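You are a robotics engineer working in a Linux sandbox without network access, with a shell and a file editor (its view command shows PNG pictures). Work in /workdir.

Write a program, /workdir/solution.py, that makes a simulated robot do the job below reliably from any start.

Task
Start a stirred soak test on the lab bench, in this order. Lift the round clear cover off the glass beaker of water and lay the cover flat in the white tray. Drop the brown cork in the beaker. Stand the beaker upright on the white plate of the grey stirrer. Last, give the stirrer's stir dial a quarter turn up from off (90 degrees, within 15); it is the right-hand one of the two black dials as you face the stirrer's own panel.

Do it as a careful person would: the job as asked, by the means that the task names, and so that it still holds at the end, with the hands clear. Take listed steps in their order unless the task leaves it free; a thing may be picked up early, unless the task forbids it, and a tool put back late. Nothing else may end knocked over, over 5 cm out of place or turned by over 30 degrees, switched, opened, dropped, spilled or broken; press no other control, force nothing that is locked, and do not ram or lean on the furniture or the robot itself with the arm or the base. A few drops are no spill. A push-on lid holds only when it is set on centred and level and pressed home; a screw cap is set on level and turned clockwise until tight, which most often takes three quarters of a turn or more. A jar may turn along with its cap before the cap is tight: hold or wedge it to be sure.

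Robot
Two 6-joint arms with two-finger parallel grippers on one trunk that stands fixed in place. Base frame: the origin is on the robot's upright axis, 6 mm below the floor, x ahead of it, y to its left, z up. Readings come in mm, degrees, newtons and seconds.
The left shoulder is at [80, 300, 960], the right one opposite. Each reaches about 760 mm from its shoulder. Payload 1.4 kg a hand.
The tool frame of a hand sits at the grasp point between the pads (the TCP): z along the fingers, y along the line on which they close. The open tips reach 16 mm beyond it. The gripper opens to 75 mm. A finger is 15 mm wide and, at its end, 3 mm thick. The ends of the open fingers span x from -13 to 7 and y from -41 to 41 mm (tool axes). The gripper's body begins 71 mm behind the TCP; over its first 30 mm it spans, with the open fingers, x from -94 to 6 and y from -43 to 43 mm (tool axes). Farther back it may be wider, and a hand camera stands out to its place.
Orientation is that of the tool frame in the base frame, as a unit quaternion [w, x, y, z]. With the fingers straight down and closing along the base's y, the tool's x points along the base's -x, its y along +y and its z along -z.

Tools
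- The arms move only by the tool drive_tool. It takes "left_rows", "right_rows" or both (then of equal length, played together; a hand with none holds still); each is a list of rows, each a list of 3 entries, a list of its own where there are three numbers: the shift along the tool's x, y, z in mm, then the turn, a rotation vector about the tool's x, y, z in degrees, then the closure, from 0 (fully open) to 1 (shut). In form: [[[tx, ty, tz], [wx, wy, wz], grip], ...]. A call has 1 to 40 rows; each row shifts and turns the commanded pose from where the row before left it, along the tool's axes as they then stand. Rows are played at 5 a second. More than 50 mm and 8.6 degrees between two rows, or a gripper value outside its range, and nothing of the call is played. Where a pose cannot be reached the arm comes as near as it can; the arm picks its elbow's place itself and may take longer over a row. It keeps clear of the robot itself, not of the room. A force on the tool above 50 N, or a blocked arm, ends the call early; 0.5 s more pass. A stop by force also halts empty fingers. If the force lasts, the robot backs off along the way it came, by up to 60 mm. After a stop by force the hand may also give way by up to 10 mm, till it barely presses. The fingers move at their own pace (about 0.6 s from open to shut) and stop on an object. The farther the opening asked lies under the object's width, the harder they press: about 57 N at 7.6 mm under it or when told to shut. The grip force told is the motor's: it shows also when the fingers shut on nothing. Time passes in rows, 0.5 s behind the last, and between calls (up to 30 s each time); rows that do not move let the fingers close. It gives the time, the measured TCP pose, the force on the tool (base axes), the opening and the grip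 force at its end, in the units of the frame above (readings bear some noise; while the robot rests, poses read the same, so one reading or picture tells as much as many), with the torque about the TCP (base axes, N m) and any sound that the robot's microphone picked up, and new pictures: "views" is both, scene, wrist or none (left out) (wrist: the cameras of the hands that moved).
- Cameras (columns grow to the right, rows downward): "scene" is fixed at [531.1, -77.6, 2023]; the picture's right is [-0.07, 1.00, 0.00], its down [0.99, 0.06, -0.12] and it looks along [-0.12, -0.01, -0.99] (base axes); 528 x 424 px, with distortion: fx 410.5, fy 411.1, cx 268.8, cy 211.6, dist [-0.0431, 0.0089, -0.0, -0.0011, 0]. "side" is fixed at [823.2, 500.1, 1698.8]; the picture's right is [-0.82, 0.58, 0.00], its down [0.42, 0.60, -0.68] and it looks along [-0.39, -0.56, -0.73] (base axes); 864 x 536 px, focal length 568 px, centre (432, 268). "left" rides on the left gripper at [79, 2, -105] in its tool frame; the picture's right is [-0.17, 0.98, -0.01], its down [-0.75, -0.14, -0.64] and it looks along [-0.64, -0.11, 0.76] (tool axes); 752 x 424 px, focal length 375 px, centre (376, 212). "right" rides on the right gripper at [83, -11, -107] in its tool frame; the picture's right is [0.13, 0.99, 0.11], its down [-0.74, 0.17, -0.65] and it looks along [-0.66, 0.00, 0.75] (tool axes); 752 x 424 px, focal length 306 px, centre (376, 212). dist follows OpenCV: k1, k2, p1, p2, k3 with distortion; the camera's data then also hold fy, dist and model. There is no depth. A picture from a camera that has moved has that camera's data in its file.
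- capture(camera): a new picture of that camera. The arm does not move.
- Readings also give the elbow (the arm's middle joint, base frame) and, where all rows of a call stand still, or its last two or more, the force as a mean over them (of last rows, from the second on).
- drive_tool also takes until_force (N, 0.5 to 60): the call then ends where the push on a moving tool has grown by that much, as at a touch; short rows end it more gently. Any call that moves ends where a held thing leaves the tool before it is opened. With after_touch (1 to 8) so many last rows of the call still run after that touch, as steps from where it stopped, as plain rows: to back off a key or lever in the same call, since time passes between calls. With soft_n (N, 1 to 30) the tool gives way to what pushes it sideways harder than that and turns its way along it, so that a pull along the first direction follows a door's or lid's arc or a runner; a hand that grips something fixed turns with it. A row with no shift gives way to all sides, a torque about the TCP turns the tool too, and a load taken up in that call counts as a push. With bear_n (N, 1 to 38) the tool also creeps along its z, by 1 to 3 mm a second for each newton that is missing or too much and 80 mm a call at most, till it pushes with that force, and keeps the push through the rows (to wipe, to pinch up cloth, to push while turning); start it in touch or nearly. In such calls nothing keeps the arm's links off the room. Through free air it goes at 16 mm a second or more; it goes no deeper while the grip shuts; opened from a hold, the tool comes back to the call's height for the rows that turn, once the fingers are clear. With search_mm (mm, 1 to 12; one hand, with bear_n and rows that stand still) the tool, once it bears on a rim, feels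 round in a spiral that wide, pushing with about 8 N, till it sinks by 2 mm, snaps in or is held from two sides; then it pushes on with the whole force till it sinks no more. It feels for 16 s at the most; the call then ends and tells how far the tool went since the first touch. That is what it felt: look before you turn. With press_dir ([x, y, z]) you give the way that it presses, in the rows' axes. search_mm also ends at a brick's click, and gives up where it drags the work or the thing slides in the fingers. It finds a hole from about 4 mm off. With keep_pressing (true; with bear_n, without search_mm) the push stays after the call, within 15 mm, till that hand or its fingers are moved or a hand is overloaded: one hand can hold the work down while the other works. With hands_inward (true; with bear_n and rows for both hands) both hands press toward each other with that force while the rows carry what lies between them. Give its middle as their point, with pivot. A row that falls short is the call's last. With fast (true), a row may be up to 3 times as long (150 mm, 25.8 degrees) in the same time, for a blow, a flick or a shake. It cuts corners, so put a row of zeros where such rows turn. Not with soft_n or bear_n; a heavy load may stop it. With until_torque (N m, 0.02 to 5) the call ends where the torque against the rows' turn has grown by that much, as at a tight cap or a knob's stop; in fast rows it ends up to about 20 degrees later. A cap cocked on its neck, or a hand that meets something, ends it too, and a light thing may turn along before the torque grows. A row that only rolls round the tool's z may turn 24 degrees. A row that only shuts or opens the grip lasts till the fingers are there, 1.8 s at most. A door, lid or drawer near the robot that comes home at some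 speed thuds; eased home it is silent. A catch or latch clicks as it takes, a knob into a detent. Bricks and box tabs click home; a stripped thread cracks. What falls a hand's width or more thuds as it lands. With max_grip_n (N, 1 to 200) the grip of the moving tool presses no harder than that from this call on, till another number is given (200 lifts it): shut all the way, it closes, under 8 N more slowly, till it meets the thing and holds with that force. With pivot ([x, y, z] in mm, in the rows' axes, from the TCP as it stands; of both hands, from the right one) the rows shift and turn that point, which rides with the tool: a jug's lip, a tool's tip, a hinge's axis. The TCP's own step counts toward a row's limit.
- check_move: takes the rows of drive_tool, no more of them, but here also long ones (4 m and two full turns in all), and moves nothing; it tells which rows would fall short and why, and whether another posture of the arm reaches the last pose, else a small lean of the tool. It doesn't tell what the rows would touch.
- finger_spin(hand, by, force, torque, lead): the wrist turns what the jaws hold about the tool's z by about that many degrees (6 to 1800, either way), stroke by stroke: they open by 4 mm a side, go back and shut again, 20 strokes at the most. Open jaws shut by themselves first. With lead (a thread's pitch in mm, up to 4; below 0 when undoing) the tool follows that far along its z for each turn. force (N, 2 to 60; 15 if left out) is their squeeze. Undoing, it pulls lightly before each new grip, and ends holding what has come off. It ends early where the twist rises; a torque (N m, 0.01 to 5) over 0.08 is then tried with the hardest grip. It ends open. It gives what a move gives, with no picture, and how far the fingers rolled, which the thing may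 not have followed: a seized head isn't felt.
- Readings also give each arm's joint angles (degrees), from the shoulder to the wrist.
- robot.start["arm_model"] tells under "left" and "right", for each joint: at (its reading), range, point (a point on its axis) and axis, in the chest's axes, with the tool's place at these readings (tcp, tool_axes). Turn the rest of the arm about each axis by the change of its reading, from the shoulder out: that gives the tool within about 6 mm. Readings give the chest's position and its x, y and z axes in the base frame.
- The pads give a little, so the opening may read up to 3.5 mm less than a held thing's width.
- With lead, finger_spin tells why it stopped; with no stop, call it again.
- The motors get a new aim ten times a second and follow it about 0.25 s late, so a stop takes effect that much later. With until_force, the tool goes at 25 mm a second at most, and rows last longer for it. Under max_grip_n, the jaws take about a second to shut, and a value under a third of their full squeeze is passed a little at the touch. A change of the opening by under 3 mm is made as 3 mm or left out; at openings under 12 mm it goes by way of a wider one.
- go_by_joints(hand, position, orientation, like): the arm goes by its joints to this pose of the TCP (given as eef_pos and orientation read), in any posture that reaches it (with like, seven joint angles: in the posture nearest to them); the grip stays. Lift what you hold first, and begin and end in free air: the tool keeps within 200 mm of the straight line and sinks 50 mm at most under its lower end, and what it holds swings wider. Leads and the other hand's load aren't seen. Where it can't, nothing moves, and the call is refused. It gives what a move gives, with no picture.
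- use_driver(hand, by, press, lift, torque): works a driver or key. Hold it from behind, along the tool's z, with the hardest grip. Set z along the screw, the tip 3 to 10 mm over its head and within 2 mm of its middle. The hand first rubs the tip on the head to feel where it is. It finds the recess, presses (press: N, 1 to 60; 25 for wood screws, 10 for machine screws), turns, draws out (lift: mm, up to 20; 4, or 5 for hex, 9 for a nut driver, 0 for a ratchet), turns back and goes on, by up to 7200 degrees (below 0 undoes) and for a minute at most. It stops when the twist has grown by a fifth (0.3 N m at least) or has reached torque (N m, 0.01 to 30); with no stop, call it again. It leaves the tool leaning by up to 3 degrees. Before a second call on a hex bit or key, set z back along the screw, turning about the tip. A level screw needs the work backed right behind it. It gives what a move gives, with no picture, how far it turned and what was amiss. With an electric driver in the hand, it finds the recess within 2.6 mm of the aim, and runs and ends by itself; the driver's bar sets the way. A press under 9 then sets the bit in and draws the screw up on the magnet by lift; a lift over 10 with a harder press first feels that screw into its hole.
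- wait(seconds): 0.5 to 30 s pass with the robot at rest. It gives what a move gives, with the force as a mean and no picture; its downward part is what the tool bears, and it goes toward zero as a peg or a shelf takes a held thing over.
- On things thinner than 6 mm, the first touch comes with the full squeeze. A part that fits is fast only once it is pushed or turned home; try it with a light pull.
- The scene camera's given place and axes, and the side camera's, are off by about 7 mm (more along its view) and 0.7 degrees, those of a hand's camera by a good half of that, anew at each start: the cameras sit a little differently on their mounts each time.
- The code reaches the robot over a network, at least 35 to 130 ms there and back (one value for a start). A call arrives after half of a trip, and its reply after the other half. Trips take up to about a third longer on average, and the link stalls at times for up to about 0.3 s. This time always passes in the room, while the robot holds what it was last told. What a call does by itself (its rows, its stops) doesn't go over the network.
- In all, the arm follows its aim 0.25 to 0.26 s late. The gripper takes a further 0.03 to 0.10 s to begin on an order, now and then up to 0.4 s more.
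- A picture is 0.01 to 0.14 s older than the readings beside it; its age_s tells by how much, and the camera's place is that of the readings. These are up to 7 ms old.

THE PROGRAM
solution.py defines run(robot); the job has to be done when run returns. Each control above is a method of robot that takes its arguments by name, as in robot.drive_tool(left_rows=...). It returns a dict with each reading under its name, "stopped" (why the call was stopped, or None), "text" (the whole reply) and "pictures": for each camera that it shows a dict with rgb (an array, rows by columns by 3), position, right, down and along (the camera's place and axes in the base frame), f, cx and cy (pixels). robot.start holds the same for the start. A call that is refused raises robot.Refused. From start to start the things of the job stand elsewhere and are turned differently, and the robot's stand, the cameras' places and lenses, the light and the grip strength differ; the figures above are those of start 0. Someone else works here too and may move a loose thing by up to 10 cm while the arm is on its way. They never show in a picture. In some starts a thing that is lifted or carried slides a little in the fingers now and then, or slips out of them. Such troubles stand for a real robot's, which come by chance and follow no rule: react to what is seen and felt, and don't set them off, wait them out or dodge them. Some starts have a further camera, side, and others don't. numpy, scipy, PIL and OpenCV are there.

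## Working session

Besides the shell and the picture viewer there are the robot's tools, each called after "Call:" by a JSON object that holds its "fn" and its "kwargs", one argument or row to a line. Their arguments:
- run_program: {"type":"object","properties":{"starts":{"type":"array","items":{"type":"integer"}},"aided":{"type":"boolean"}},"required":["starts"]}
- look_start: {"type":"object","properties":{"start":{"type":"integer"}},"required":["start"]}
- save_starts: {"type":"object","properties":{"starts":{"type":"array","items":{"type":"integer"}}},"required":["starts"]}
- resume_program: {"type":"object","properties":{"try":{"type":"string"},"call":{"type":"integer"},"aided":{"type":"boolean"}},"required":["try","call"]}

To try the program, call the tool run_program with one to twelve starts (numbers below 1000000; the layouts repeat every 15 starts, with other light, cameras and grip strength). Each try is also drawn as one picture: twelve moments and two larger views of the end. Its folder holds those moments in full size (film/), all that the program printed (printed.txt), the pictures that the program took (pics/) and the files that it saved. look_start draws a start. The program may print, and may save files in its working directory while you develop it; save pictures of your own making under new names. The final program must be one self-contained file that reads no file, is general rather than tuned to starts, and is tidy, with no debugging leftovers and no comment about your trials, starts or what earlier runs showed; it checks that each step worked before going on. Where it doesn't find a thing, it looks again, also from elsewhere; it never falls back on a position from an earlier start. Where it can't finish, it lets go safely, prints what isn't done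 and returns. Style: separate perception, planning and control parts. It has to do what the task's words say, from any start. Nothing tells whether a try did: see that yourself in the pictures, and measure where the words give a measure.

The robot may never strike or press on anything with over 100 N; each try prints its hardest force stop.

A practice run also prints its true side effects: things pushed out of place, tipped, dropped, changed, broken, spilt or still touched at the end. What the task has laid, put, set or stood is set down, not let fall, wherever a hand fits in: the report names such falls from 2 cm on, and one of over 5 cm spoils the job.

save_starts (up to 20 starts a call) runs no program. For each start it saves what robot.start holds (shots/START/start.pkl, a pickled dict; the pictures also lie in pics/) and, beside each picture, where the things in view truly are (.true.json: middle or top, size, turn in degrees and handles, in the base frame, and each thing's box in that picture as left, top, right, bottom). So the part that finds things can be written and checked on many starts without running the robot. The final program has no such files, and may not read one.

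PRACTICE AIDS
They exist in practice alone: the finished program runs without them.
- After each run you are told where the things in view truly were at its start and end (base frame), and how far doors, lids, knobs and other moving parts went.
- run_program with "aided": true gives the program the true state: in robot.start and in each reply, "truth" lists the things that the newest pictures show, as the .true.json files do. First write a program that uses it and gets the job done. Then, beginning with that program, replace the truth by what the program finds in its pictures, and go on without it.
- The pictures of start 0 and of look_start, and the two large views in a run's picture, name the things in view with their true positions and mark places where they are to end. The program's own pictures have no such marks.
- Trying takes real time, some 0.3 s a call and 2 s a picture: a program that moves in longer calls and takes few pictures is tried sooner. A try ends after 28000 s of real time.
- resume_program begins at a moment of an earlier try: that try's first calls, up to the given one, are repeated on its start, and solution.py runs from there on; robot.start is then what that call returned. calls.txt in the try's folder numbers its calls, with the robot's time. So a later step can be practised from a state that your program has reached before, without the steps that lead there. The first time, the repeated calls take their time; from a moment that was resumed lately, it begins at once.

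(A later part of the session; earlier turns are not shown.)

```bash
cd /workdir && sed -n 270,286p src/c_world.py; cat src/e_plan.py
```

```text
    def sees(self, belief, name):
        """Whether most of a thing lies in the picture, clear of the robot and the stirrer."""
        camera, points = self.camera(belief), self.solids(belief, name)[0].points
        seen = self.shows(name, self.picture.project(camera, points)) & (camera.local(points)[:, 2] > 10)
        if name != "stirrer":
            seen &= ~self.solids(belief, "stirrer")[0].hides(camera.p, points)
        return seen.mean() > 0.6

    def silhouette(self, solids, margin=0):
        """The pixels that some solids cover, with a margin round them."""
        mask, camera = np.zeros(self.picture.rgb.shape[:2], np.uint8), self.camera(self.world.belief)
        for solid in solids:
            corners = np.rint(self.picture.project(camera, solid.points)).astype(np.int32)
            cv2.fillConvexPoly(mask, cv2.convexHull(corners), 1)
        return cv2.dilate(mask, np.ones((2 * margin + 1,) * 2, np.uint8)) > 0

# ======================================================================================================
# Planning: grasps, and ways to them that keep clear of things
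# ======================================================================================================

HOME = np.array([0.0, -25.0, 88.0, 82.0, 90.0, 0.0])
CLUTTER_HEIGHT, TRAVEL_HEIGHT = 180.0, 240.0
TOUCH = 1000.0
PINCH_OPENING, LAY_OPENING, CORK_OPENING, DIAL_OPENING = 26.0, 16.0, 64.0, 26.0

# On its way to the poses, the hand halts at each of the stops to look.
Plan = namedtuple("Plan", "cost hand stops poses")


class Setback(Exception):
    """A step didn't go as planned."""


def posture(world, hand, pose):
    """Motor angles for a pose, short of the joints' limits and of a straight elbow; None if there are none."""
    angles, limits = world.motor_angles(hand, pose), world.kinematics[hand].limits
    if angles is None or np.any(angles < limits[:, 0] + 3) or np.any(angles > limits[:, 1] - 3) or angles[2] < 30:
        return None
    return angles


def azimuth(world, hand, point):
    return bearing(point - world.kinematics[hand].base)


def strain(world, hand, point):
    """The cost of having to reach a far point later on."""
    return max(norm(FLAT * (point - world.kinematics[hand].base)) - 620, 0) / 2


def hulls(world):
    """Convex bodies that wrap the things, each with its name."""
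    for name in world.things():
        if name == "edge":
            yield name, Solid(oblong(1000, 4000, -900), oblong(1000, 4000)).placed(world.pose(name) @ Pose(500 * AHEAD))
        elif name == "tray":
            length, width, height = world.belief[name][3:]
            inner, outer = oblong(length, width), oblong(length + 2 * TRAY_RIM, width + 2 * TRAY_RIM)
            for side in range(4):
                wall = np.array([inner[side - 1], outer[side - 1], outer[side], inner[side]])
                yield name, Solid(wall, wall + height * UP).placed(world.pose(name))
        elif name == "stirrer":
            yield from zip(["stirrer"] * 6 + ["dial"], world.solids(name))
        else:
            yield name, world.solids(name)[0]


class Surroundings:
    """What an arm and its load have to keep clear of. The other arm waits at home."""

    def __init__(self, world, hand, opening=None, ignored=()):
        self.world, self.hand = world, hand
        self.opening = world.opening[hand] if opening is None else opening
        solids = [(world.holder.get(name) == hand, solid) for name, solid in hulls(world) if name not in ignored]
        self.planes = [solid.planes() for held, solid in solids if not held]
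        self.load = world.tool(hand).local(np.vstack([np.zeros((0, 3))] + [solid.points[::4] for held, solid in solids if held]))
        self.upright = world.hold(hand).R[:, 2] if world.load(hand) == "beaker" else None
        other, = set(HANDS) - {hand}
        self.other_arm = arm_balls(world, other, HOME, FULL_OPENING)

    def cost(self, angles, least_margin=2.0):
        """Nothing for a posture with room to spare, and over TOUCH for one that touches something or tips the beaker."""
        world = self.world
        centres, radii = arm_balls(world, self.hand, angles, self.opening)
        tool = world.tool(self.hand, angles)
        centres, radii = np.vstack([centres, tool(self.load)]), np.r_[radii, np.zeros(len(self.load))]
        to_other_arm = np.linalg.norm(centres[:, None] - self.other_arm[0], axis=2) - self.other_arm[1] - 20
        gaps = np.array([(centres @ normals.T - offsets).max(1) for normals, offsets in self.planes] + [to_other_arm.min(1)]) - radii
        margins = np.clip(0.2 * (TIP_REACH - tool.local(centres)[:, 2]), least_margin, 25)
        cost = 60 * np.sum(np.maximum(1 - gaps / margins, 0).max(1) ** 2) + TOUCH * (gaps.min() < 0)
        if self.upright is not None:
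            cost += TOUCH * (tool.R[2] @ self.upright < np.cos(np.radians(20)))
        if world.clutter is not None:
            beside = sample(world.clutter, TopView.cells(centres)[None])[0]
            gap = np.min(np.maximum(beside, centres[:, 2] - world.level() - CLUTTER_HEIGHT) - radii)
            cost += 0.5 * max(25 - gap, 0)
        return cost


def choose(world, plans, task, opening=None, ignored=()):
    """The cheapest plan that is in reach and touches nothing, counting its tightest pass."""
    surroundings = {hand: Surroundings(world, hand, opening, ignored) for hand in HANDS}
    chosen = Plan(np.inf, None, None, None)
    for plan in sorted(plans, key=lambda plan: plan.cost):
        if plan.cost >= chosen.cost:
            break
        poses = plan.poses + plan.stops
        postures = list(takewhile(lambda angles: angles is not None, (posture(world, plan.hand, pose) for pose in poses)))
        if len(postures) == len(poses):
            tightest = max(surroundings[plan.hand].cost(angles) for angles in postures)
            cost = plan.cost + tightest + max(0.0, 50 - min(angles[2] for angles in postures))
            if tightest < TOUCH and cost < chosen.cost:
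                chosen = plan._replace(cost=cost)
    if chosen.hand is None:
        raise Setback(f"no hand has the reach and the room to {task}")
    return chosen


def sweep(kinematics, waypoints, stride=25.0, swing=5.5):
    """Postures along straight lines in joint space, no farther apart at the tool than a stride and a swing."""
    path = []
    for start, end in zip(waypoints, waypoints[1:]):
        poses = [kinematics.forward(angles) for angles in np.linspace(start, end, 5)]
        steps = [a.inverse() @ b for a, b in zip(poses, poses[1:])]
        count = 1 + int(4 * max(max(norm(step.p) / stride, norm(spin_of(step.R)) / swing) for step in steps))
        path.extend(np.linspace(start, end, count + 1)[1:])
    return path


def raised(world, hand, angles):
    """A list of the posture, if any, that holds the tool as these angles do but above the things on the bench."""
    tool = world.tool(hand, angles)
    lift, inward = max(world.level() + TRAVEL_HEIGHT - tool.p[2], 0) * UP, -heading(azimuth(world, hand, tool.p))
    options = [posture(world, hand, tool + (lift + back * inward)) for back in range(0, 200, 20)]
    return [option for option in options if option is not None][:1]


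def route(world, hand, goal):
    """Postures that lead to a goal, directly or by a detour above the bench."""
    start, surroundings = world.angles[hand], Surroundings(world, hand)
    detours = product(([], raised(world, hand, start)), ([], [HOME]), ([], raised(world, hand, goal)))
    paths = [sweep(world.kinematics[hand], [start, *sum(detour, []), goal]) for detour in detours]
    costs, path = min((([1 + surroundings.cost(angles, 25.0) for angles in path], path) for path in paths), key=lambda way: sum(way[0]))
    if max(costs[2:], default=0) > TOUCH:
        raise Setback(f"the {hand} arm has no clear way")
    return path


def line(world, hand, poses, stride):
    """Postures that take the tool along straight lines through poses."""
    path, poses = [], [world.tool(hand), *poses]
    for start, end in zip(poses, poses[1:]):
        count = 1 + int(max(norm(end.p - start.p) / stride, norm(spin_of(start.R.T @ end.R)) / 4))
        path += [world.motor_angles(hand, start.toward(end, share)) for share in np.linspace(0, 1, count + 1)[1:]]
    if any(angles is None for angles in path):
        raise Setback(f"the {hand} arm can't reach along a line")
    return path


def plan_vantage(world, point, hands=HANDS, distance=330.0):
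    """A pose above the bench from which a hand's camera sees a point, past the fingers."""
    plans = []
    for hand, pitch, away, swerve in product(hands, range(80, 20, -5), (0, 40, 80, 140, 200), (0, 20, -20)):
        axes = tool_axes(azimuth(world, hand, point) + swerve, pitch)
        sight = spin(LEFT * -22)[:, 2] * (distance + away)
        pose = Pose(point - axes @ (world.lens(hand).p + sight), axes)
        if pose.p[2] > world.level() + 150 and norm(FLAT * (pose.p - world.kinematics[hand].base)) > 190:
            plans.append(Plan((80 - pitch) / 2 + away / 8 + abs(swerve) / 3, hand, [pose], [pose + -30 * UP]))
    return choose(world, plans, "look at the bench", FULL_OPENING)


def plan_pinch(world):
    """Pinch the cover's overhang between level fingers, and lift it."""
    cover, scale = world.pose("cover"), world.scale("cover")
    middle = world.pose("beaker").p * FLAT + (cover.p[2] + COVER_THICKNESS * scale / 2 + 0.5) * UP
    standoff, plans = BEAKER_RADIUS * world.scale("beaker") + 2.0 + TIP_REACH, []
    for hand, swerve, pitch, roll in product(HANDS, range(-60, 61, 10), (0, 3, 6, 9, 12), (90, -90)):
        pinch = Pose(middle, tool_axes(azimuth(world, hand, middle) + swerve, pitch, roll)).advanced(-standoff)
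        bite = COVER_RADIUS * scale - norm(FLAT * (pinch.advanced(TIP_REACH).p - cover.p))
        cost = abs(swerve) / 4 + 2 * pitch + strain(world, hand, world.middle("tray")) + 10 * max(6 - bite, 0)
        plans.append(Plan(cost, hand, [pinch.advanced(-45) + 55 * UP, pinch.advanced(-25)], [pinch, pinch + 40 * UP]))
    return choose(world, plans, "pinch the cover", PINCH_OPENING, ("cover", "beaker"))


def plan_lay(world):
    """Bring the cover's far edge to the tray's floor, lower its near edge on a finger, and slip away."""
    hand, floor, plans = world.holder["cover"], world.middle("tray"), []
    radius, held = COVER_RADIUS * world.scale("cover"), world.tool(hand).local(world.solids("cover")[0].points)
    for swerve, roll, pitch in product(range(-50, 51, 10), (90, -90), (22, 26, 30)):
        yaw = azimuth(world, hand, floor) + swerve
        axes = tool_axes(yaw, pitch, roll)
        rim = held @ axes.T
        middle = rim.mean(0) * FLAT + rim[:, 2].min() * UP - radius * (1 - np.cos(np.radians(pitch))) * heading(yaw)
        touch = Pose(floor - middle, axes)
        tip = touch([0, -np.sign(axes[2, 1]) * LAY_OPENING / 2, TIP_REACH])
        for steeper, height in ((20, 10), (20, 16), (10, 22)):
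            drop = max(tip[2] - floor[2] - height, 0)
            lowered = touch.swung(steeper * heading(yaw + 90), tip) + -drop * (UP + 0.25 * heading(yaw))
            cost = abs(swerve) / 4 + pitch + height + abs(roll - np.sign(world.tool(hand).R[2, 1]) * 90)
            plans.append(Plan(cost, hand, [touch + 70 * UP], [touch, lowered, lowered.advanced(-40)]))
    return choose(world, plans, "lay the cover in the tray", LAY_OPENING, ("cover",))


def plan_cork_grasp(world):
    """Take the lying cork, best by its ends or its sides, with the fingertips just above the bench."""
    cork, plans = world.pose("cork"), []
    floor, fingers = world.level(world.holder["cork"]), hand_balls(CORK_OPENING)[0][:16]
    for hand, swerve, pitch, roll in product(HANDS, range(-90, 91, 6), range(5, 100, 5), (0, 12, -12)):
        axes = tool_axes(azimuth(world, hand, cork.p) + swerve, pitch, roll)
        off_axis = abs(wrapped(bearing(axes[:, 1]) - bearing(cork.R[:, 0]), 180))
        askew = min(off_axis, 90 - off_axis) / 35
        if askew < 1:
            grasp = Pose(cork.p - axes @ [-1.0, 0.0, 9.0], axes)
            grasp += max(floor + 3.0 - grasp(fingers)[:, 2].min(), 0) * UP
            stops = [grasp.advanced(-60) + 30 * UP, grasp.advanced(-28)]
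            stops = [stop + max(floor + 20 - stop(world.lens(hand).p)[2], 0) * UP for stop in stops]
            cost = abs(pitch - 65) / 3 + abs(swerve) / 6 + abs(roll) + 40 * askew ** 2 + strain(world, hand, world.pose("beaker").p) / 2
            plans.append(Plan(cost, hand, stops, [grasp, grasp + 25 * UP, stops[0]]))
    return choose(world, plans, "take the cork", CORK_OPENING, ("cork",))


def plan_drop(world):
    """Hold the cork just over the middle of the beaker's mouth."""
    hand, mouth, plans = world.holder["cork"], world.seat("beaker").p, []
    for swerve, pitch, roll, height in product((0, 15, -15), range(-10, 60, 5), (0, 45, -45), (16, 24, 36)):
        axes = tool_axes(azimuth(world, hand, mouth) + swerve, pitch, roll)
        release = Pose(mouth + height * UP - axes @ world.hold(hand).p, axes)
        away = release.advanced(-50) + 20 * UP
        plans.append(Plan(abs(swerve) / 3 + abs(pitch - 45) / 4 + abs(roll) / 3 + height, hand, [away], [release, away]))
    return choose(world, plans, "hold the cork over the beaker", CORK_OPENING, ("cork",))


def stands(world, hand, hold, place, leeway):
    """Costs and poses of a hand that stand the beaker, held at a pose in the tool frame, at a place or a little short of it."""
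    yaw = azimuth(world, hand, place)
    for swerve, nearer in product((0, 15, -15, 30, -30), range(0, leeway + 1, 8)):
        turn = spin(UP * (yaw + swerve - bearing(hold.R[2])))
        yield abs(swerve) / 4 + nearer / 2, Pose(place - nearer * heading(yaw), turn) @ hold.inverse()


def plan_beaker_grasp(world, place):
    """Grip the beaker's body from the side, high up, such that the same hand can stand it at a place.

    The fingertips go past its middle as far as its width allows.
    """
    beaker, scale, plans = world.pose("beaker"), world.scale("beaker"), []
    depth = np.interp(FULL_OPENING - 2 * BEAKER_RADIUS * scale, [-1.0, 0.5, 3.0], [-4.0, 3.0, 12.0])
    surroundings = {hand: Surroundings(world, hand, FULL_OPENING, ("beaker",)) for hand in HANDS}
    for hand, swerve, pitch, below in product(HANDS, range(-40, 41, 10), range(1, 32, 3), (20, 13)):
        axes = tool_axes(azimuth(world, hand, beaker.p) + swerve, pitch)
        grasp = Pose(beaker.p + (BEAKER_HEIGHT * scale - below) * UP, axes).advanced(depth - TIP_REACH)
        angles = posture(world, hand, grasp)
        if angles is not None and surroundings[hand].cost(angles) < TOUCH:
            stops = [grasp.advanced(-70) + 35 * UP, grasp.advanced(-22 - depth)]
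            cost = abs(swerve) / 4 + abs(pitch - 18) / 2 + 20 - below
            plans += [Plan(cost + more, hand, stops, [grasp, stand + 25 * UP, stand, grasp + 25 * UP])
                      for more, stand in stands(world, hand, grasp.inverse() @ beaker, place, 24)]
    return choose(world, plans, "carry the beaker", FULL_OPENING, ("beaker",))


def plan_set_down(world, place):
    hand = world.holder["beaker"]
    plans = [Plan(cost, hand, [stand + 25 * UP], [stand, stand.advanced(-70)])
             for cost, stand in stands(world, hand, world.hold(hand), place, 40)]
    return choose(world, plans, "set the beaker down", FULL_OPENING, ("beaker",))


def can_carry(world, place):
    try:
        plan_beaker_grasp(world, place)
    except Setback:
        return False
    return True


def plan_relay(world):
    """A clear spot on the bench that the beaker can be carried to, and from there on to the plate."""
    beaker, plate = world.pose("beaker"), world.middle("plate")
    base = min((arm.base for arm in world.kinematics.values()), key=lambda point: norm(point - plate))
    spots = beaker.p + np.array(list(product(range(-160, 161, 20), range(-160, 161, 20), [0])))
    room = np.minimum(world.pose("edge").local(spots)[:, 0], sample(world.clutter, TopView.cells(spots)[None])[0])
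    for name, solid in hulls(world):
        if name not in ("edge", "beaker"):
            room = np.minimum(room, solid.distance(spots + 20 * UP))
    costs = np.linalg.norm(spots - base, axis=1) + 0.3 * np.linalg.norm(spots - beaker.p, axis=1) - 2 * np.minimum(room, 80)
    for spot in [spots[index] for index in np.argsort(costs) if room[index] > BEAKER_RADIUS + 18][:12]:
        afterward = copy.copy(world)
        afterward.belief = world.belief.shifted(world.belief.slots["beaker"][:3], spot - beaker.p)
        if can_carry(afterward, plate) and can_carry(world, spot):
            return spot
    raise Setback("no hand has the reach and the room to carry the beaker")


def plan_dial(world, angle):
    """Grip the stir dial's bar and swing the hand round the dial's axis until the dial stands at an angle."""
    dial, scale, plans = world.dial(), world.scale(), []
    turn = (world.belief["dial"][0] - angle) * dial.R[:, 2]
    for hand, flip, tilt in product(HANDS, (0, 180), range(-40, 51, 10)):
        axes = dial.R @ spin(UP * flip) @ spin(LEFT * (180 + tilt))
        corner = 7.5 * abs(np.sin(np.radians(tilt)))
        grasp = Pose(dial.advanced(KNOB_DEPTH * scale + 2.0 + corner).p, axes).advanced(-TIP_REACH)
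        poses = [grasp.swung(share * turn, dial.p) for share in np.linspace(0, 1, 5)]
        stops = [grasp.advanced(-60) + 20 * UP, grasp.advanced(-25)]
        plans.append(Plan(abs(tilt) / 4 + strain(world, hand, dial.p) / 2, hand, stops, poses + [poses[-1].advanced(-50)]))
    return choose(world, plans, "turn the stir dial", DIAL_OPENING, ("dial",))
```

```bash
cd /workdir && cat src/f_control.py src/g_job.py
```

```text
# ======================================================================================================
# Control: moving soft, sticky arms to true poses
# ======================================================================================================

class Arm:
    """Drives one arm. Friction makes each joint trail its aim, so the aim is set that far ahead."""

    SLACK = np.array([0.5, 1.2, 0.7, 0.75, 0.75, 0.7])  # how far an aim moves at least before its joint turns back

    def __init__(self, robot, world, hand):
        self.robot, self.world, self.hand, self.kinematics = robot, world, hand, world.kinematics[hand]
        self.aim, self.sense, self.closure = world.angles[hand], np.zeros(6), 0.0
        self.rising, self.falling = self.SLACK / 2, -self.SLACK / 2
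        self.unladen, self.taken_at = None, None

    @property
    def tool(self):
        return self.world.tool(self.hand)

    @property
    def opening(self):
        return self.world.opening[self.hand]

    def drive(self, aims):
        """Send the motors through aims, and let them come to rest."""
        poses = [self.kinematics.forward(aim) for aim in [self.aim, *sweep(self.kinematics, [self.aim, *aims], 45, 8), aims[-1]]]
        steps = [a.inverse() @ b for a, b in zip(poses, poses[1:])]
        rows = [[step.p.tolist(), spin_of(step.R).tolist(), self.closure] for step in steps]
        for first in range(0, len(rows), 40):
            reply = self.robot.drive_tool(**{f"{self.hand}_rows": rows[first:first + 40]})
            self.world.read(reply)
            if reply["stopped"] or "out of reach" in reply["text"]:
                self.aim = self.world.angles[self.hand]
                raise Setback(f"the {self.hand} arm stopped short ({reply['stopped'] or 'out of reach'})")
        self.aim = aims[-1]

    def follow(self, postures):
        """Go through postures, and learn how far the joints trail there."""
        start = self.world.angles[self.hand]
        aims, last, sense = [self.aim], start, np.zeros(6)
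        for angles in postures:
            moving = np.abs(angles - last) > 0.02
            last, sense = np.where(moving, angles, last), np.where(moving, np.sign(angles - last), sense)
            aims.append(np.where(moving, angles + np.where(sense > 0, self.rising, self.falling), aims[-1]))
        self.drive(aims[1:])
        end = self.world.angles[self.hand]
        trail, kept = np.clip(self.aim - end, -6, 6), np.exp(-norm(end - start) / 10)
        slack = kept * (self.rising - self.falling) + (1 - kept) * self.SLACK
        far = np.abs(end - start) > np.where(sense == self.sense, 1, 3)
        self.sense = np.where(sense == 0, self.sense, sense)
        self.rising = np.where(sense > 0, trail, np.where(far, trail + slack, self.rising))
        self.falling = np.where(sense < 0, trail, np.where(far, trail - slack, self.falling))

    def travel(self, pose):
        goal = self.world.motor_angles(self.hand, pose)
        if goal is None:
            raise Setback(f"the {self.hand} arm can't reach its goal")
        self.follow(route(self.world, self.hand, goal))

    def slide(self, *poses, stride=10.0):
        self.follow(line(self.world, self.hand, poses, stride))

    def settle(self, pose, tolerance):
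        """Come to a nearby pose within a tolerance along each tool axis. The light wrist joints take up small misses."""
        wrist = np.eye(6)[3:5]
        for _ in range(10):
            miss, angles = self.tool.local(pose.p) / tolerance, self.world.angles[self.hand]
            if np.abs(miss).max() < 1:
                return
            rates = np.transpose([self.tool.local(self.world.tool(self.hand, angles + joint).p) / tolerance for joint in wrist])
            trim = np.linalg.lstsq(rates, miss, rcond=None)[0]
            if norm(trim) < 1.0 and np.abs(miss - rates @ trim).max() < 0.8:
                self.follow([angles + trim @ wrist])
            else:
                self.slide(pose, stride=5.0)
        if np.abs(self.tool.local(pose.p) / tolerance).max() > 3:
            raise Setback(f"the {self.hand} hand didn't get to its place")

    def creep(self, pose, tolerance):
        """Advance along the fingers to a pose in ever shorter moves."""
        for remaining in (12, 4):
            if self.tool.local(pose.p)[2] > remaining + 3:
                self.slide(pose.advanced(-remaining), stride=5.0)
        self.settle(pose, tolerance)

    def grip(self, opening):
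        self.closure = float(np.clip(1 - opening / FULL_OPENING, 0, 1))
        self.drive([self.aim] * 3)

    def take(self, name, least_opening):
        """Shut the fingers on a thing."""
        before, self.unladen = self.opening, (self.rising, self.falling)
        self.grip(0)
        if self.opening < least_opening:
            self.grip(before)
            raise Setback(f"the fingers missed the {name}")
        self.world.take(name, self.hand)
        self.taken_at = self.tool

    def unload(self, pose):
        """Sink to a pose at which the load is borne from below, and stop holding up its weight."""
        self.rising, self.falling = self.unladen
        trail = (self.rising + self.falling) / 2
        self.drive(sweep(self.kinematics, [self.aim, line(self.world, self.hand, [pose + -6 * UP], 50)[-1] + trail], 3, 1))
        self.drive([self.world.angles[self.hand] + trail])

    def rise(self):
        """From the starting posture, straight up and in toward the shoulder, then home."""
        tool, base = self.tool, self.kinematics.base
        self.slide(Pose(base * FLAT + 230 * unit(FLAT * (tool.p - base)) + max(tool.p[2], base[2] + 80) * UP, tool.R), stride=25)
        angles = self.world.angles[self.hand]
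        self.follow(sweep(self.kinematics, [angles, np.r_[angles[0], HOME[1:]], HOME]))
        self.zero()

    def zero(self):
        """Rows only ever shift the aim, and a stop leaves it uncertain, so give it outright."""
        pose, like = self.kinematics.forward(self.aim), np.zeros(7)
        like[self.kinematics.used] = self.aim
        orientation = np.roll(Rotation.from_matrix(pose.R).as_quat(), 1)
        self.world.read(self.robot.go_by_joints(hand=self.hand, position=pose.p.tolist(), orientation=orientation.tolist(),
                                                like=like.tolist()))

    def back_off(self):
        """Draw the hand back from whatever it is at, as far as it can go."""
        tool = self.tool
        for pose in (tool.advanced(-60) + 10 * UP, tool.advanced(-25) + 40 * UP, tool + 50 * UP):
            if tool.p[2] < self.world.level() + CLUTTER_HEIGHT + 20 and posture(self.world, self.hand, pose) is not None:
                return self.slide(pose)

    def park(self):
        if norm(self.world.angles[self.hand] - HOME) > 5:
            self.follow(route(self.world, self.hand, HOME))
            self.zero()
# ======================================================================================================
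# The job's steps
# ======================================================================================================

DIAL_GOAL, DIAL_TOLERANCE = 90.0, 8.0
ATTEMPTS = 6
LEAST_HOLD = 1.5  # fingers shut closer than this are empty
HOLDERS = {"tray": ("bench",), "beaker": ("bench", "plate"), "cover": ("beaker", "tray", "bench", "plate"),
           "cork": ("bench", "tray", "plate")}


class Job:
    """Each step looks where its things are, acts, and looks again; it raises a Setback if it didn't work."""

    def __init__(self, robot):
        self.world = World(robot.start)
        self.eyes = Eyes(robot, self.world)
        self.arms = {hand: Arm(robot, self.world, hand) for hand in HANDS}
        self.lined_up, self.troubles = set(), (Setback, robot.Refused)

    def take_arm(self, hand):
        """An arm to work with, its errors measured and the other one out of the way."""
        arm = self.arms[hand]
        for other in self.arms.values():
            if other is not arm:
                other.park()
        if hand not in self.lined_up:
            arm.travel(plan_vantage(self.world, self.world.pose("stirrer")([-80, 0, 80]), [hand]).stops[0])
            if not self.eyes.follow(self.eyes.view(hand), "stirrer"):
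                raise Setback(f"the {hand} camera doesn't see the stirrer")
            self.lined_up.add(hand)
        return arm

    def overview(self, point=None):
        """Views from the fixed cameras and the hands, one of which first goes to look at a point if one is given."""
        hands = [hand for hand in HANDS if not self.world.load(hand)]
        if point is not None:
            plan = plan_vantage(self.world, point, hands)
            arm, hands = self.take_arm(plan.hand), [plan.hand]
            arm.travel(plan.stops[0])
            arm.grip(FULL_OPENING)
        return [self.eyes.view(source) for source in self.eyes.fixed + hands]

    def locate(self, name, holders, views=()):
        """Find a thing in some views; failing that, look where it was last seen, and then along the bench."""
        world = self.world
        if views and self.eyes.find(views, name, holders) > Eyes.SURE:
            return
        stirrer = world.pose("stirrer")
        for side in (None, -200, 200, -400, None):
            point = world.pose(name).p if side is None and name in world.holder else stirrer([-100, side or 0, 0])
            if self.eyes.find(self.overview(point), name, holders) > Eyes.LIKELY:
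                return
        raise Setback(f"the {name} is nowhere to be seen")

    def look(self, arm, name=None):
        """Update the hand's load and a thing from the hand's camera."""
        view, load = self.eyes.view(arm.hand), self.world.load(arm.hand)
        if load:
            self.eyes.follow(view, load)
            if arm.opening < LEAST_HOLD:
                raise Setback(f"the {load} has left the fingers")
        if name not in (None, "stirrer") and not self.eyes.follow(view, name):
            raise Setback(f"the {name} isn't where it was")

    def approach(self, name, planner, opening=None):
        """Take a hand through a plan's stops, planning anew if the thing or the hand's load has moved.

        Returns the arm, and the plan's poses as they lie after the last look.
        """
        world = self.world
        for _ in range(8):
            plan = planner(world)
            fresh = plan.hand not in self.lined_up
            arm = self.take_arm(plan.hand)
            if fresh:
                continue
            if opening:
                arm.grip(opening)
            target, hold, poses = world.pose(name), world.hold(arm.hand), plan.stops + plan.poses
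            for index, move in enumerate([arm.travel, arm.slide][:len(plan.stops)]):
                move(poses[index])
                self.look(arm, name)
                shift, slip = world.pose(name) @ target.inverse(), hold @ world.hold(arm.hand).inverse()
                poses = [shift @ pose @ slip for pose in plan.stops + plan.poses]
                change = plan.poses[0].inverse() @ poses[len(plan.stops)]
                if norm(change.p) > 12 or norm(spin_of(change.R)) > 6:
                    break
            else:
                return arm, poses[len(plan.stops):]
        raise Setback(f"the {name} doesn't stay put")

    def survey(self):
        world, eyes = self.world, self.eyes
        for arm in self.arms.values():
            arm.rise()
        views = [eyes.view(camera) for camera in eyes.fixed]
        for name in ("stirrer", "edge"):
            if not any(eyes.find([view], name) > Eyes.SURE for view in views):
                raise Setback(f"the {name} is nowhere to be seen")
        views = self.overview()
        world.holder["cover"] = "beaker"
        world.belief.set("cover", np.zeros(6), [1, 1, 0, 0, 0, 0])
        for name in ("beaker", "tray", "cork"):
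            self.locate(name, ["bench"], views)
        world.belief.loosen("tray", [5, 5, 1, 10, 10, 0])
        world.clutter = clutter_map(world, views[0])

    def uncover(self):
        world = self.world
        if world.holder["cover"] == "tray":
            return
        if world.holder["cover"] not in HANDS:
            arm, (pinch, lifted) = self.approach("beaker", plan_pinch, PINCH_OPENING)
            arm.creep(pinch, [3.0, 2.0, 1.0])
            arm.take("cover", LEAST_HOLD)
            arm.slide(lifted)
            self.look(arm, "beaker")
        arm, (touch, lowered, away) = self.approach("tray", plan_lay)
        arm.slide(touch + 10 * UP)
        arm.settle(touch, 3.0)
        arm.grip(LAY_OPENING)
        world.put("cover", "tray", world.middle("tray"), 8.0)
        arm.slide(lowered, stride=5)
        arm.slide(away, stride=5)
        self.look(arm, "cover")

    def add_cork(self):
        world = self.world
        if "cork" not in world.holder:
            return
        if world.holder["cork"] not in HANDS:
            arm, (grasp, *away) = self.approach("cork", plan_cork_grasp, CORK_OPENING)
            arm.creep(grasp, [2.0, 3.0, 2.0])
            arm.take("cork", CORK_RADIUS)
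            arm.slide(*away)
            self.look(arm)
        arm, (release, away) = self.approach("beaker", plan_drop)
        arm.settle(release, 3.0)
        arm.grip(CORK_OPENING)
        del world.holder["cork"]
        arm.slide(away)
        if not self.eyes.sees_cork_afloat(self.overview(world.pose("beaker").p)[-1]):
            world.holder["cork"] = "bench"
            raise Setback("the cork isn't in the beaker")

    def carry_beaker(self, holder, place):
        """Stand the beaker on a holder, at a place that is given in the stirrer's frame."""
        world = self.world
        if world.holder["beaker"] not in HANDS:
            arm, (grasp, *_) = self.approach("beaker", lambda now: plan_beaker_grasp(now, now.pose("stirrer")(place)), FULL_OPENING)
            arm.settle(grasp.advanced(-22), [4.0, 0.7, 4.0])
            arm.creep(grasp, [3.0, 1.0, 1.5])
            self.look(arm, "beaker")
            arm.take("beaker", 2 * BEAKER_RADIUS * world.scale("beaker") - 8)
            for height in (10, 25):
                arm.slide(arm.taken_at + height * UP, stride=4)
                arm.settle(arm.taken_at + height * UP, 5.0)
                self.look(arm)
                if world.seat("beaker").local(arm.tool.p)[2] > -3:
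                    self.stand_beaker(arm, "bench", arm.tool + (world.level() - world.pose("beaker").p[2]) * UP)
                    raise Setback("the beaker slid down in the fingers")
        arm, (stand, _) = self.approach("stirrer", lambda now: plan_set_down(now, now.pose("stirrer")(place)))
        arm.slide(stand + 6 * UP, stride=5)
        self.stand_beaker(arm, holder, stand)

    def stand_beaker(self, arm, holder, pose):
        arm.unload(pose)
        arm.grip(FULL_OPENING)
        self.world.put("beaker", holder, self.world.pose("beaker").p, 3.0)
        arm.slide(arm.tool.advanced(-70), stride=5)
        self.look(arm, "beaker")

    def move_beaker(self):
        world = self.world
        if world.holder["beaker"] == "bench" and not can_carry(world, world.middle("plate")):
            self.carry_beaker("bench", world.pose("stirrer").local(plan_relay(world)))
        if world.holder["beaker"] != "plate":
            self.carry_beaker("plate", world.pose("stirrer").local(world.middle("plate")))

    def turn_dial(self):
        world = self.world
        for _ in range(4):
            arm, (grasp, *swing, away) = self.approach("stirrer", lambda now: plan_dial(now, DIAL_GOAL), DIAL_OPENING)
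            planned = world.belief["dial"][0]
            if not self.eyes.read_dial(self.eyes.view(arm.hand)):
                raise Setback("the stir dial isn't where it was")
            if abs(world.belief["dial"][0] - planned) > DIAL_TOLERANCE:
                continue
            arm.creep(grasp, [1.5, 1.5, 1.0])
            arm.grip(0)
            arm.slide(*swing)
            arm.grip(DIAL_OPENING)
            world.belief.set("dial", [DIAL_GOAL], 20.0)
            arm.slide(away)
            if self.eyes.read_dial(self.eyes.view(arm.hand)) and abs(world.belief["dial"][0] - DIAL_GOAL) < DIAL_TOLERANCE:
                return
        raise Setback("the stir dial doesn't stand at a quarter turn")

    def finish(self):
        for arm in self.arms.values():
            arm.park()

    def regroup(self):
        """After a setback: free the hands, unless they hold something, and find the things again."""
        world = self.world
        for hand, arm in self.arms.items():
            load = world.load(hand)
            arm.grip(0 if load else arm.opening + 15)
            if load and arm.opening < LEAST_HOLD:
                world.put(load, "bench", world.pose(load).p, 0.0)
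            arm.back_off()
            if not world.load(hand):
                arm.park()
                arm.grip(FULL_OPENING)
        views = self.overview()
        self.eyes.follow(views[0], "stirrer")
        for name, holders in HOLDERS.items():
            if world.holder.get(name) in holders:
                self.locate(name, holders, views)

    def persist(self, step):
        """Try a step until it works. Tells whether it did."""
        for attempt in range(ATTEMPTS):
            try:
                if attempt and step != self.survey:
                    self.regroup()
                step()
                return True
            except self.troubles as trouble:
                print(f"Setback: {trouble}")
        return False

    def give_up(self):
        """Put what is held back where it was taken, and clear the hands."""
        for hand, arm in self.arms.items():
            with suppress(*self.troubles):
                if self.world.load(hand):
                    arm.travel(arm.taken_at + 40 * UP)
                    arm.unload(arm.taken_at)
                    del self.world.holder[self.world.load(hand)]
                arm.grip(arm.opening + 15)
                arm.back_off()
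                arm.park()


def run(robot):
    job = Job(robot)
    steps = {"find the things": job.survey, "lay the cover in the tray": job.uncover, "drop the cork in the beaker": job.add_cork,
             "stand the beaker on the stirrer": job.move_beaker, "turn the stir dial": job.turn_dial, "clear the hands": job.finish}
    for index, step in enumerate(steps.values()):
        if not job.persist(step):
            job.give_up()
            print("Not done:", ", ".join(list(steps)[index:]))
            return
    print("The soak test is running.")
```

```bash
cd /workdir && cat src/z_debug.py; cat lg.sh; cat dry.py; cat dev.py; cat fm.py; cat t8.py; ls runs
```

```text
# ---------------------------------------------------------------- dev only
import pickle, time, traceback, os
np.set_printoptions(precision=1, suppress=True, linewidth=250)
_out = open('out.txt', 'w'); _S = dict(n=0, calls=0, view=None, looks=[], clock=0, t0=time.time())
def log(*a): _out.write(' '.join(map(str, a)) + '\n'); _out.flush()
def _flush():
    v = _S['view']
    if v is None: return
    w = v.world; _S['view'] = None
    try:
        o = Outline(v, w.belief, w.things() + [v.source] * (v.source in HANDS), spacing=6); im = v.picture.rgb.copy(); off, st = o.offsets(3.0)
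        for (x, y), d, k in zip(o.spots, off, st): cv2.circle(im, (int(round(x)), int(round(y))), 1 if v.source in HANDS else 0, (0, 255, 0) if abs(d) < 1.2 and k > .3 else (255, 0, 0), -1)
    except Exception: im = v.picture.rgb
    cv2.imwrite(f"f{_S['n']:02d}.jpg", (im[::-1, ::-1] if v.source in HANDS else im)[..., ::-1])
def _news(truth):
    for t in truth or []:
        if 'centre' in t:
            line = f"{'_'.join(t['name'].split()[-2:])} {[int(x) for x in t['centre']]} {t.get('tilt', t.get('now'))}"; old = _S.get(t['name']); _S[t['name']] = line
            if old != line and (old or t['name'] in ('sample pot lid', 'lab beaker', 'agglomerate cork', 'weighing tray')): yield line
class _Robot:
    def __init__(s, r): s.r, s.start, s.Refused = r, r.start, r.Refused
    def drive_tool(s, **k):
        _flush(); r = s.r.drive_tool(**k); _S['calls'] += 1; _S['reply'] = r; _S['clock'] = r['clock']
        extra = [l for l in r['text'].split('\n') if not l.startswith(('left_', 'right_', 'chest', 'clock')) and l.strip()]
        if r['stopped'] or any(('sound' in l or 'heard' in l or 'reach' in l) for l in extra) or _S['calls'] == 1: log('   TEXT', r['stopped'], extra)
        return r
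    def go_by_joints(s, **k):
        _flush(); q = _S['world'].angles[k['hand']]; r = s.r.go_by_joints(**k); _S['calls'] += 1; log('    zero', k['hand'], np.delete(r[k['hand'] + '_joint angles'], 2) - q, np.delete(k['like'], 2) - q, r['stopped']); return r
    def capture(s, camera):
        _flush(); r = s.r.capture(camera=camera); _S['calls'] += 1; _S['n'] += 1; w = _S['world']
        _S['looks'].append(dict(n=_S['n'], cam=camera, pic=r['pictures'][camera], truth=r.get('truth'), belief=(w.belief.mean.copy(), w.belief.covariance.copy(), dict(w.belief.slots)),
                                holder=dict(w.holder), taken={k: (v.p, v.R) for k, v in w.taken.items()}, angles=dict(w.angles), opening=dict(w.opening)))
        log(f"  PIC {_S['n']} {camera} call {_S['calls']} t {_S['clock']:.0f}", *_news(r.get('truth')))
        return r
def _wrap(owner, name, after=None, before=None):
    f = owner[name] if isinstance(owner, dict) else getattr(owner, name)
    def g(*a, **k):
        b = before(*a, **k) if before else None
        r = f(*a, **k)
        if after: after(b, r, *a, **k)
        return r
    g.__name__ = name
    owner.__setitem__(name, g) if isinstance(owner, dict) else setattr(owner, name, g)
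_R = []
def _seen(b, r, s, view, name, *a, **k):
    w = s.world; msg = ''
    if name in w.holder:
        P = w.pose(name); msg = f"{w.holder[name]} {P.p} tilt {np.degrees(np.arccos(min(1, P.R[2, 2]))):.1f}" + (f" moved {P.p - b}" if b is not None else '') + (f" in tool {w.tool(view.source).local(P.p)}" if getattr(view, 'source', 0) in HANDS else '')
        if name == 'tray': msg += f" {w.belief['tray'][2:]}"
        if name == 'beaker': msg += f" dia {70 * w.scale('beaker'):.1f}"
        if name == 'stirrer': msg += f" dials {w.belief['dial']}"
    log('     seen', name, np.round(r, 2) if isinstance(r, float) else r, ' '.join(_R), msg); _R.clear()
def _viewed(b, r, s, source):
    _S['view'] = r; log('     anchors', ' '.join(_R), *([s.world.belief[f'{source} {g}'] for g in ('joints', 'base', 'mount', 'play')] if source in HANDS else [])); _R.clear()
def _followed(b, r, s, postures, *a, **k):
    w = s.world; R = _S['reply']; _S.setdefault('moves', []).append(dict(hand=s.hand, aim=s.aim.copy(), q=w.angles[s.hand].copy(), goal=postures[-1], start=b, sense=getattr(s, 'sense', None), n=len(postures), F=R[s.hand + '_force'], T=R[s.hand + '_torque'], load=w.holder.get('beaker') == s.hand))
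    log(f"    {s.hand[0]} n{len(postures)} at {s.tool.p} miss {s.tool.p - w.tool(s.hand, postures[-1]).p} F {np.array(R[s.hand + '_force'])}", *([w.angles[s.hand].round()] if len(postures) > 3 else []))
def _chosen(b, r, w, plans, task, *a, **k):
    P = r.poses[0]; z = P.R[:, 2]
    log(f"  PLAN {task} {r.hand} c{r.cost:.0f} y{wrapped(bearing(z) - azimuth(w, r.hand, P.p)):.0f} p{-np.degrees(np.arcsin(z[2])):.0f} r{np.degrees(np.arctan2(P.R[2, 1], -P.R[2, 0])):.0f} {time.time() - b:.1f}s")
_wrap(World, '__init__', lambda b, r, s, st: _S.update(world=s))
_wrap(globals(), 'sighting', lambda b, r, v, name, *a, **k: _R.append(f'{r.rating:.2f}'))
_wrap(globals(), 'choose', _chosen, lambda *a, **k: time.time())
_wrap(Eyes, 'view', _viewed)
for _n in ('follow', 'find'): _wrap(Eyes, _n, _seen, lambda s, v, name, *a, **k: s.world.pose(name).p if name in s.world.holder else None)
_wrap(Eyes, 'read_dial', lambda b, r, s, v: (log('     dial', r, ' '.join(_R), s.world.belief['dial']), _R.clear()))
_wrap(Eyes, 'sees_cork_afloat', lambda b, r, s, v: log('     afloat', r))
_wrap(Eyes, 'borne_out', lambda b, r, s, vs, name, o, seen: (log(f'       lead {o.source} {s.world.pose(name, r.belief).p} {seen.rating:.2f}', *_R, f'-> {r.rating:.2f}'), _R.clear()), lambda *a: _R.clear())
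_wrap(Arm, 'follow', _followed, lambda s, *a, **k: s.world.angles[s.hand].copy())
_wrap(Arm, 'grip', lambda b, r, s, o, *a, **k: log(f"    {s.hand[0]} GRIP {o:.1f} -> {s.opening} {_S['reply'][s.hand + '_gripper_force']} shift {s.tool.p - b} F {_S['reply'][s.hand + '_force']}"), lambda s, *a, **k: s.tool.p)
_wrap(Arm, 'unload', lambda b, r, s, pose: log(f'    unload {b - pose.p} -> {s.tool.p - pose.p}', _S['reply'][s.hand + '_force']), lambda s, *a: s.tool.p)
_wrap(Setback, '__init__', lambda b, r, s, *a: log('  SETBACK', *a))
for _n in ('survey', 'uncover', 'add_cork', 'move_beaker', 'turn_dial', 'regroup'): _wrap(Job, _n, None, lambda s, _n=_n: log('STEP', _n, f"call {_S['calls']} real {time.time() - _S['t0']:.0f}"))
_run = run
def run(robot):
    try: _run(_Robot(robot))
    except Exception: log(traceback.format_exc()); print('EXC', traceback.format_exc().split('\n')[-2])
    _flush(); log('END', f"calls {_S['calls']} real {time.time() - _S['t0']:.0f} clock {_S['clock']}")
    pickle.dump(dict(start=robot.start, looks=_S['looks'], moves=_S.get('moves')), open('looks.pkl', 'wb'))
#!/bin/bash
# lg.sh RUN FROM TO  : log between steps, compact
sed -n "/STEP $2/,/STEP ${3:-zzz}/p" runs/$1/out.txt | grep -v '^  File\|^    [a-z_~^ ]*[~^]\|^Traceback' | sed -E 's/(anchors( [0-9.]+)*) \[.*/\1/; s/ +/ /g; s/ F \[.*//; s/\[ /[/g; s/agglomerate_//; s/sample_//' | cut -c1-${W:-130}
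"""dry run of solution.py: ideal arms, perception stubbed after the survey. dry.py START"""
import os,sys,pickle
os.environ['OMP_NUM_THREADS']='1'
s=int(sys.argv[1]); start=pickle.load(open(f'shots/{s}/start.pkl','rb')); src=open('solution.py').read()
os.makedirs('/tmp/dry',exist_ok=True); os.chdir('/tmp/dry'); exec(compile(src,'/workdir/solution.py','exec'))
class Fake:
    class Refused(Exception): pass
    def __init__(s): s.start=start; s.r=dict(start); s.r.update(stopped=None,text=''); s.m={h:read_pose(start,h).inverse()@Picture(start['pictures'][h]).pose for h in HANDS}
    def put(s,h,P): s.r[h+'_eef_pos']=P.p.tolist(); s.r[h+'_orientation']=np.roll(Rotation.from_matrix(P.R).as_quat(),1).tolist()
    def drive_tool(s,**k):
        for h in HANDS:
            if h+'_rows' in k:
                P=read_pose(s.r,h); assert len(k[h+'_rows'])<=40
                for t,w,g in k[h+'_rows']: assert norm(t)<50 and norm(w)<8.6; P=P.nudged([*t,*w])
                s.put(h,P); o=s.r[h+'_opening']; s.r[h+'_opening']=75*(1-g) if g<1 else {26:4,64:41,75:70}.get(round(o),o)
        return dict(s.r)
    def go_by_joints(s,**k): return dict(s.r)
    def wait(s,**k): return dict(s.r)
    def capture(s,camera):
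        p=dict(start['pictures'][camera])
        if camera in HANDS: C=read_pose(s.r,camera)@s.m[camera]; p.update(position=C.p,right=C.R[:,0],down=C.R[:,1],along=C.R[:,2],rgb=p['rgb']*0+99)
        return dict(pictures={camera:p})
_f=fit; live=[True]
class O:
    def support(s): return .8
def fit(v,n,b,g): return _f(v,n,b,g) if live[0] and v.source=='scene' else (v.world.belief if n==['dial'] else b,O())
_s=Job.survey
def sv(s): _s(s); live[0]=False
_scan=scan; scan=lambda v,*a: _scan(v,*a) if v.source=='scene' else []
Job.survey=sv; Eyes.sees_cork_afloat=lambda *a:True
run(Fake()); print(os.popen("grep -E 'SETBACK|END|PLAN' out.txt | cut -c1-60 | uniq | tail -${N:-3}; grep -A30 Traceback out.txt | grep -v '~\\|\\^' | tail -8").read())
import pickle,sys,time,glob,os
os.environ['OMP_NUM_THREADS']='1'; os.environ['OPENBLAS_NUM_THREADS']='1'
for f in sorted(glob.glob('/workdir/src/[a-h]_*.py')): exec(compile(open(f).read(),f,'exec'))
from tr import *
from vw import mosaic
cv2.setNumThreads(0)
np.set_printoptions(precision=2,suppress=True,linewidth=200)
def draw(v,o,k=1):
    im=cv2.resize(v.picture.rgb,None,fx=k,fy=k,interpolation=cv2.INTER_CUBIC); off,st=o.offsets(3.0)
    for (x,y),d,w in zip(o.spots,off,st): cv2.circle(im,(int(round((x+.5)*k-.5)),int(round((y+.5)*k-.5))),1 if k>1 or v.source in HANDS else 0,(0,255,0) if abs(d)<1.2 and w>.3 else (255,0,0),-1)
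    return np.ascontiguousarray(im[::-1,::-1]) if v.source in HANDS else im
def quat(q): return Rotation.from_quat([q[1], q[2], q[3], q[0]]).as_matrix()
def start_world(s):
    d=pickle.load(open(f'/workdir/shots/{s}/start.pkl','rb'))
    return d,World(d)
def saved_world(s):
    d,w=start_world(s); m,c,sl,w.holder=pickle.load(open(f'/workdir/shots/{s}/world.pkl','rb')); w.belief=Belief(m,c,sl); w.belief.set('dial',[0.],0.)
    w.clutter=clutter_map(w,View(w,'scene',d['pictures']['scene'])); w.angles={h:HOME for h in HANDS}
    return w
def why(w,f,*a):
    """closest-to-feasible candidates of a planning call"""
    def ch(world,plans,task,opening=None,ignored=()):
        R=[]
        for p in plans:
            qs=[posture(w,p.hand,x) for x in p.poses]
            if any(q is None for q in qs): continue
            worst=(99,)
                c,r=arm_balls(w,p.hand,q,opening)
                for n,sd in hulls(w):
                    if n in ignored or w.holder.get(n)==p.hand: continue
                    for j in [0]:
                        g=sd.distance(c)-r; i=g.argmin(); worst=min(worst,(round(g[i],1),n,j,'pose',k,w.tool(p.hand,q).local(c[i]).round().tolist()))
            z=p.poses[0].R[:,2]; R.append((worst,p.hand,round(p.cost),round(wrapped(bearing(z)-azimuth(w,p.hand,p.poses[0].p))),round(-np.degrees(np.arcsin(z[2]))),qs[0].round().tolist()))
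        print(task,len(R),'of',len(plans),'reachable')
        for r in sorted(R,reverse=True)[:3]: print('   ',r)
    g=f.__globals__; old=g['choose']; g['choose']=ch; f(w,*a); g['choose']=old
def replay(run,n):
    """world and view as they were at picture n of a run"""
    D=pickle.load(open(f'/workdir/runs/{run}/looks.pkl','rb')); L=D['looks'][n-1]; w=World(D['start'])
    w.belief=Belief(*L['belief']); w.holder,w.angles,w.opening=L['holder'],L['angles'],L['opening']
    w.taken={k:Pose(*v) for k,v in L.get('taken',{}).items()}
    class R:
        start=D['start']
        def capture(s,camera): return dict(pictures={camera:L['pic']})
    E=Eyes(R(),w); return w,E,E.view(L['cam']),{t['name']:t for t in L['truth'] or []}
import sys,cv2,glob
from vw import mosaic
k=float(sys.argv[1]); ims=[]
for a in sys.argv[2:]:
    if not a.isdigit(): d=glob.glob(f'runs/{a}')[0]; continue
    im=cv2.imread(f'{d}/f{int(a):02d}.jpg')
    if im is None: continue
    im=cv2.resize(im[...,::-1],None,fx=k,fy=k,interpolation=cv2.INTER_AREA if k<1 else cv2.INTER_CUBIC); cv2.putText(im,d.split('start')[-1]+':'+a,(4,16),0,.5,(255,255,0),2); ims.append(im)
mosaic(ims,max(1,min(len(ims),int(1600//max(i.shape[1] for i in ims)))),'v/a.png')
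from dev import *
import multiprocessing as mp
def one(s):
    w=saved_world(s); out=[s]
    def show(n,f,*a):
        t0=time.time()
        try: p=f(w,*a)
        except Setback as e: out.append(f'{n} NONE'); return
        P=p.poses[0]; z=P.R[:,2]; way=''
        for h in HANDS:
            if h!=p.hand and norm(w.angles[h]-HOME)>1:
                try: route(w,h,HOME)
                except Setback: way+=' NOPARK'
                w.angles[h]=HOME
        try: route(w,p.hand,w.motor_angles(p.hand,p.stops[0]))
        except Setback: way+=' NOWAY'
        w.angles[p.hand]=w.motor_angles(p.hand,p.poses[-1])
        out.append(f"{n} {p.hand[0]} c{p.cost:.0f} y{wrapped(bearing(z)-azimuth(w,p.hand,P.p)):.0f} p{-np.degrees(np.arcsin(z[2])):.0f} r{np.degrees(np.arcsin(np.clip(P.R[2,1],-1,1))):.0f}"+way+(f' {time.time()-t0:.0f}s' if time.time()-t0>3 else '')+' |'); return p
    def hold(p,n,end=None):
        w.angles[p.hand]=w.motor_angles(p.hand,p.poses[0]); w.put(n,p.hand,w.pose(n),1); w.angles[p.hand]=w.motor_angles(p.hand,end or p.poses[-1])
    w.opening={h:26 for h in HANDS}
    p=show('pinch',plan_pinch); hold(p,'cover'); show('lay',plan_lay); del w.holder['cover']
    w.opening={h:64 for h in HANDS}
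    p=show('cork',plan_cork_grasp)
    if p: hold(p,'cork'); show('drop',plan_drop)
    del w.holder['cork']; w.opening={h:75 for h in HANDS}
    legs=[('plate',w.middle('plate'))]
    if not can_carry(w,legs[0][1]): legs.insert(0,('bench',plan_relay(w))); out.append(f"RELAY {legs[0][1]-w.pose('beaker').p}")
    for holder,place in legs:
        p=show('beaker',plan_beaker_grasp,place); hold(p,'beaker',p.poses[0]+25*UP); p=show('set',plan_set_down,place); w.put('beaker',holder,Pose((p.poses[0]@w.hold(p.hand)).p),0)
    w.opening={h:26 for h in HANDS}; show('dial',plan_dial,90)
    print(*out,flush=True)
with mp.Pool(2) as P: P.map(one,[int(a) for a in sys.argv[1:]] or range(15),1)
002_start0
003_start0
004_start0
004_start11
004_start2
004_start3
004_start5
004_start9
005_start1
006_start10
007_start0
007_start12
007_start3
008_start0
008_start11
008_start3
009_start0
009_start11
009_start3
010_start11
010_start16
010_start20
010_start21
010_start24
010_start29
```

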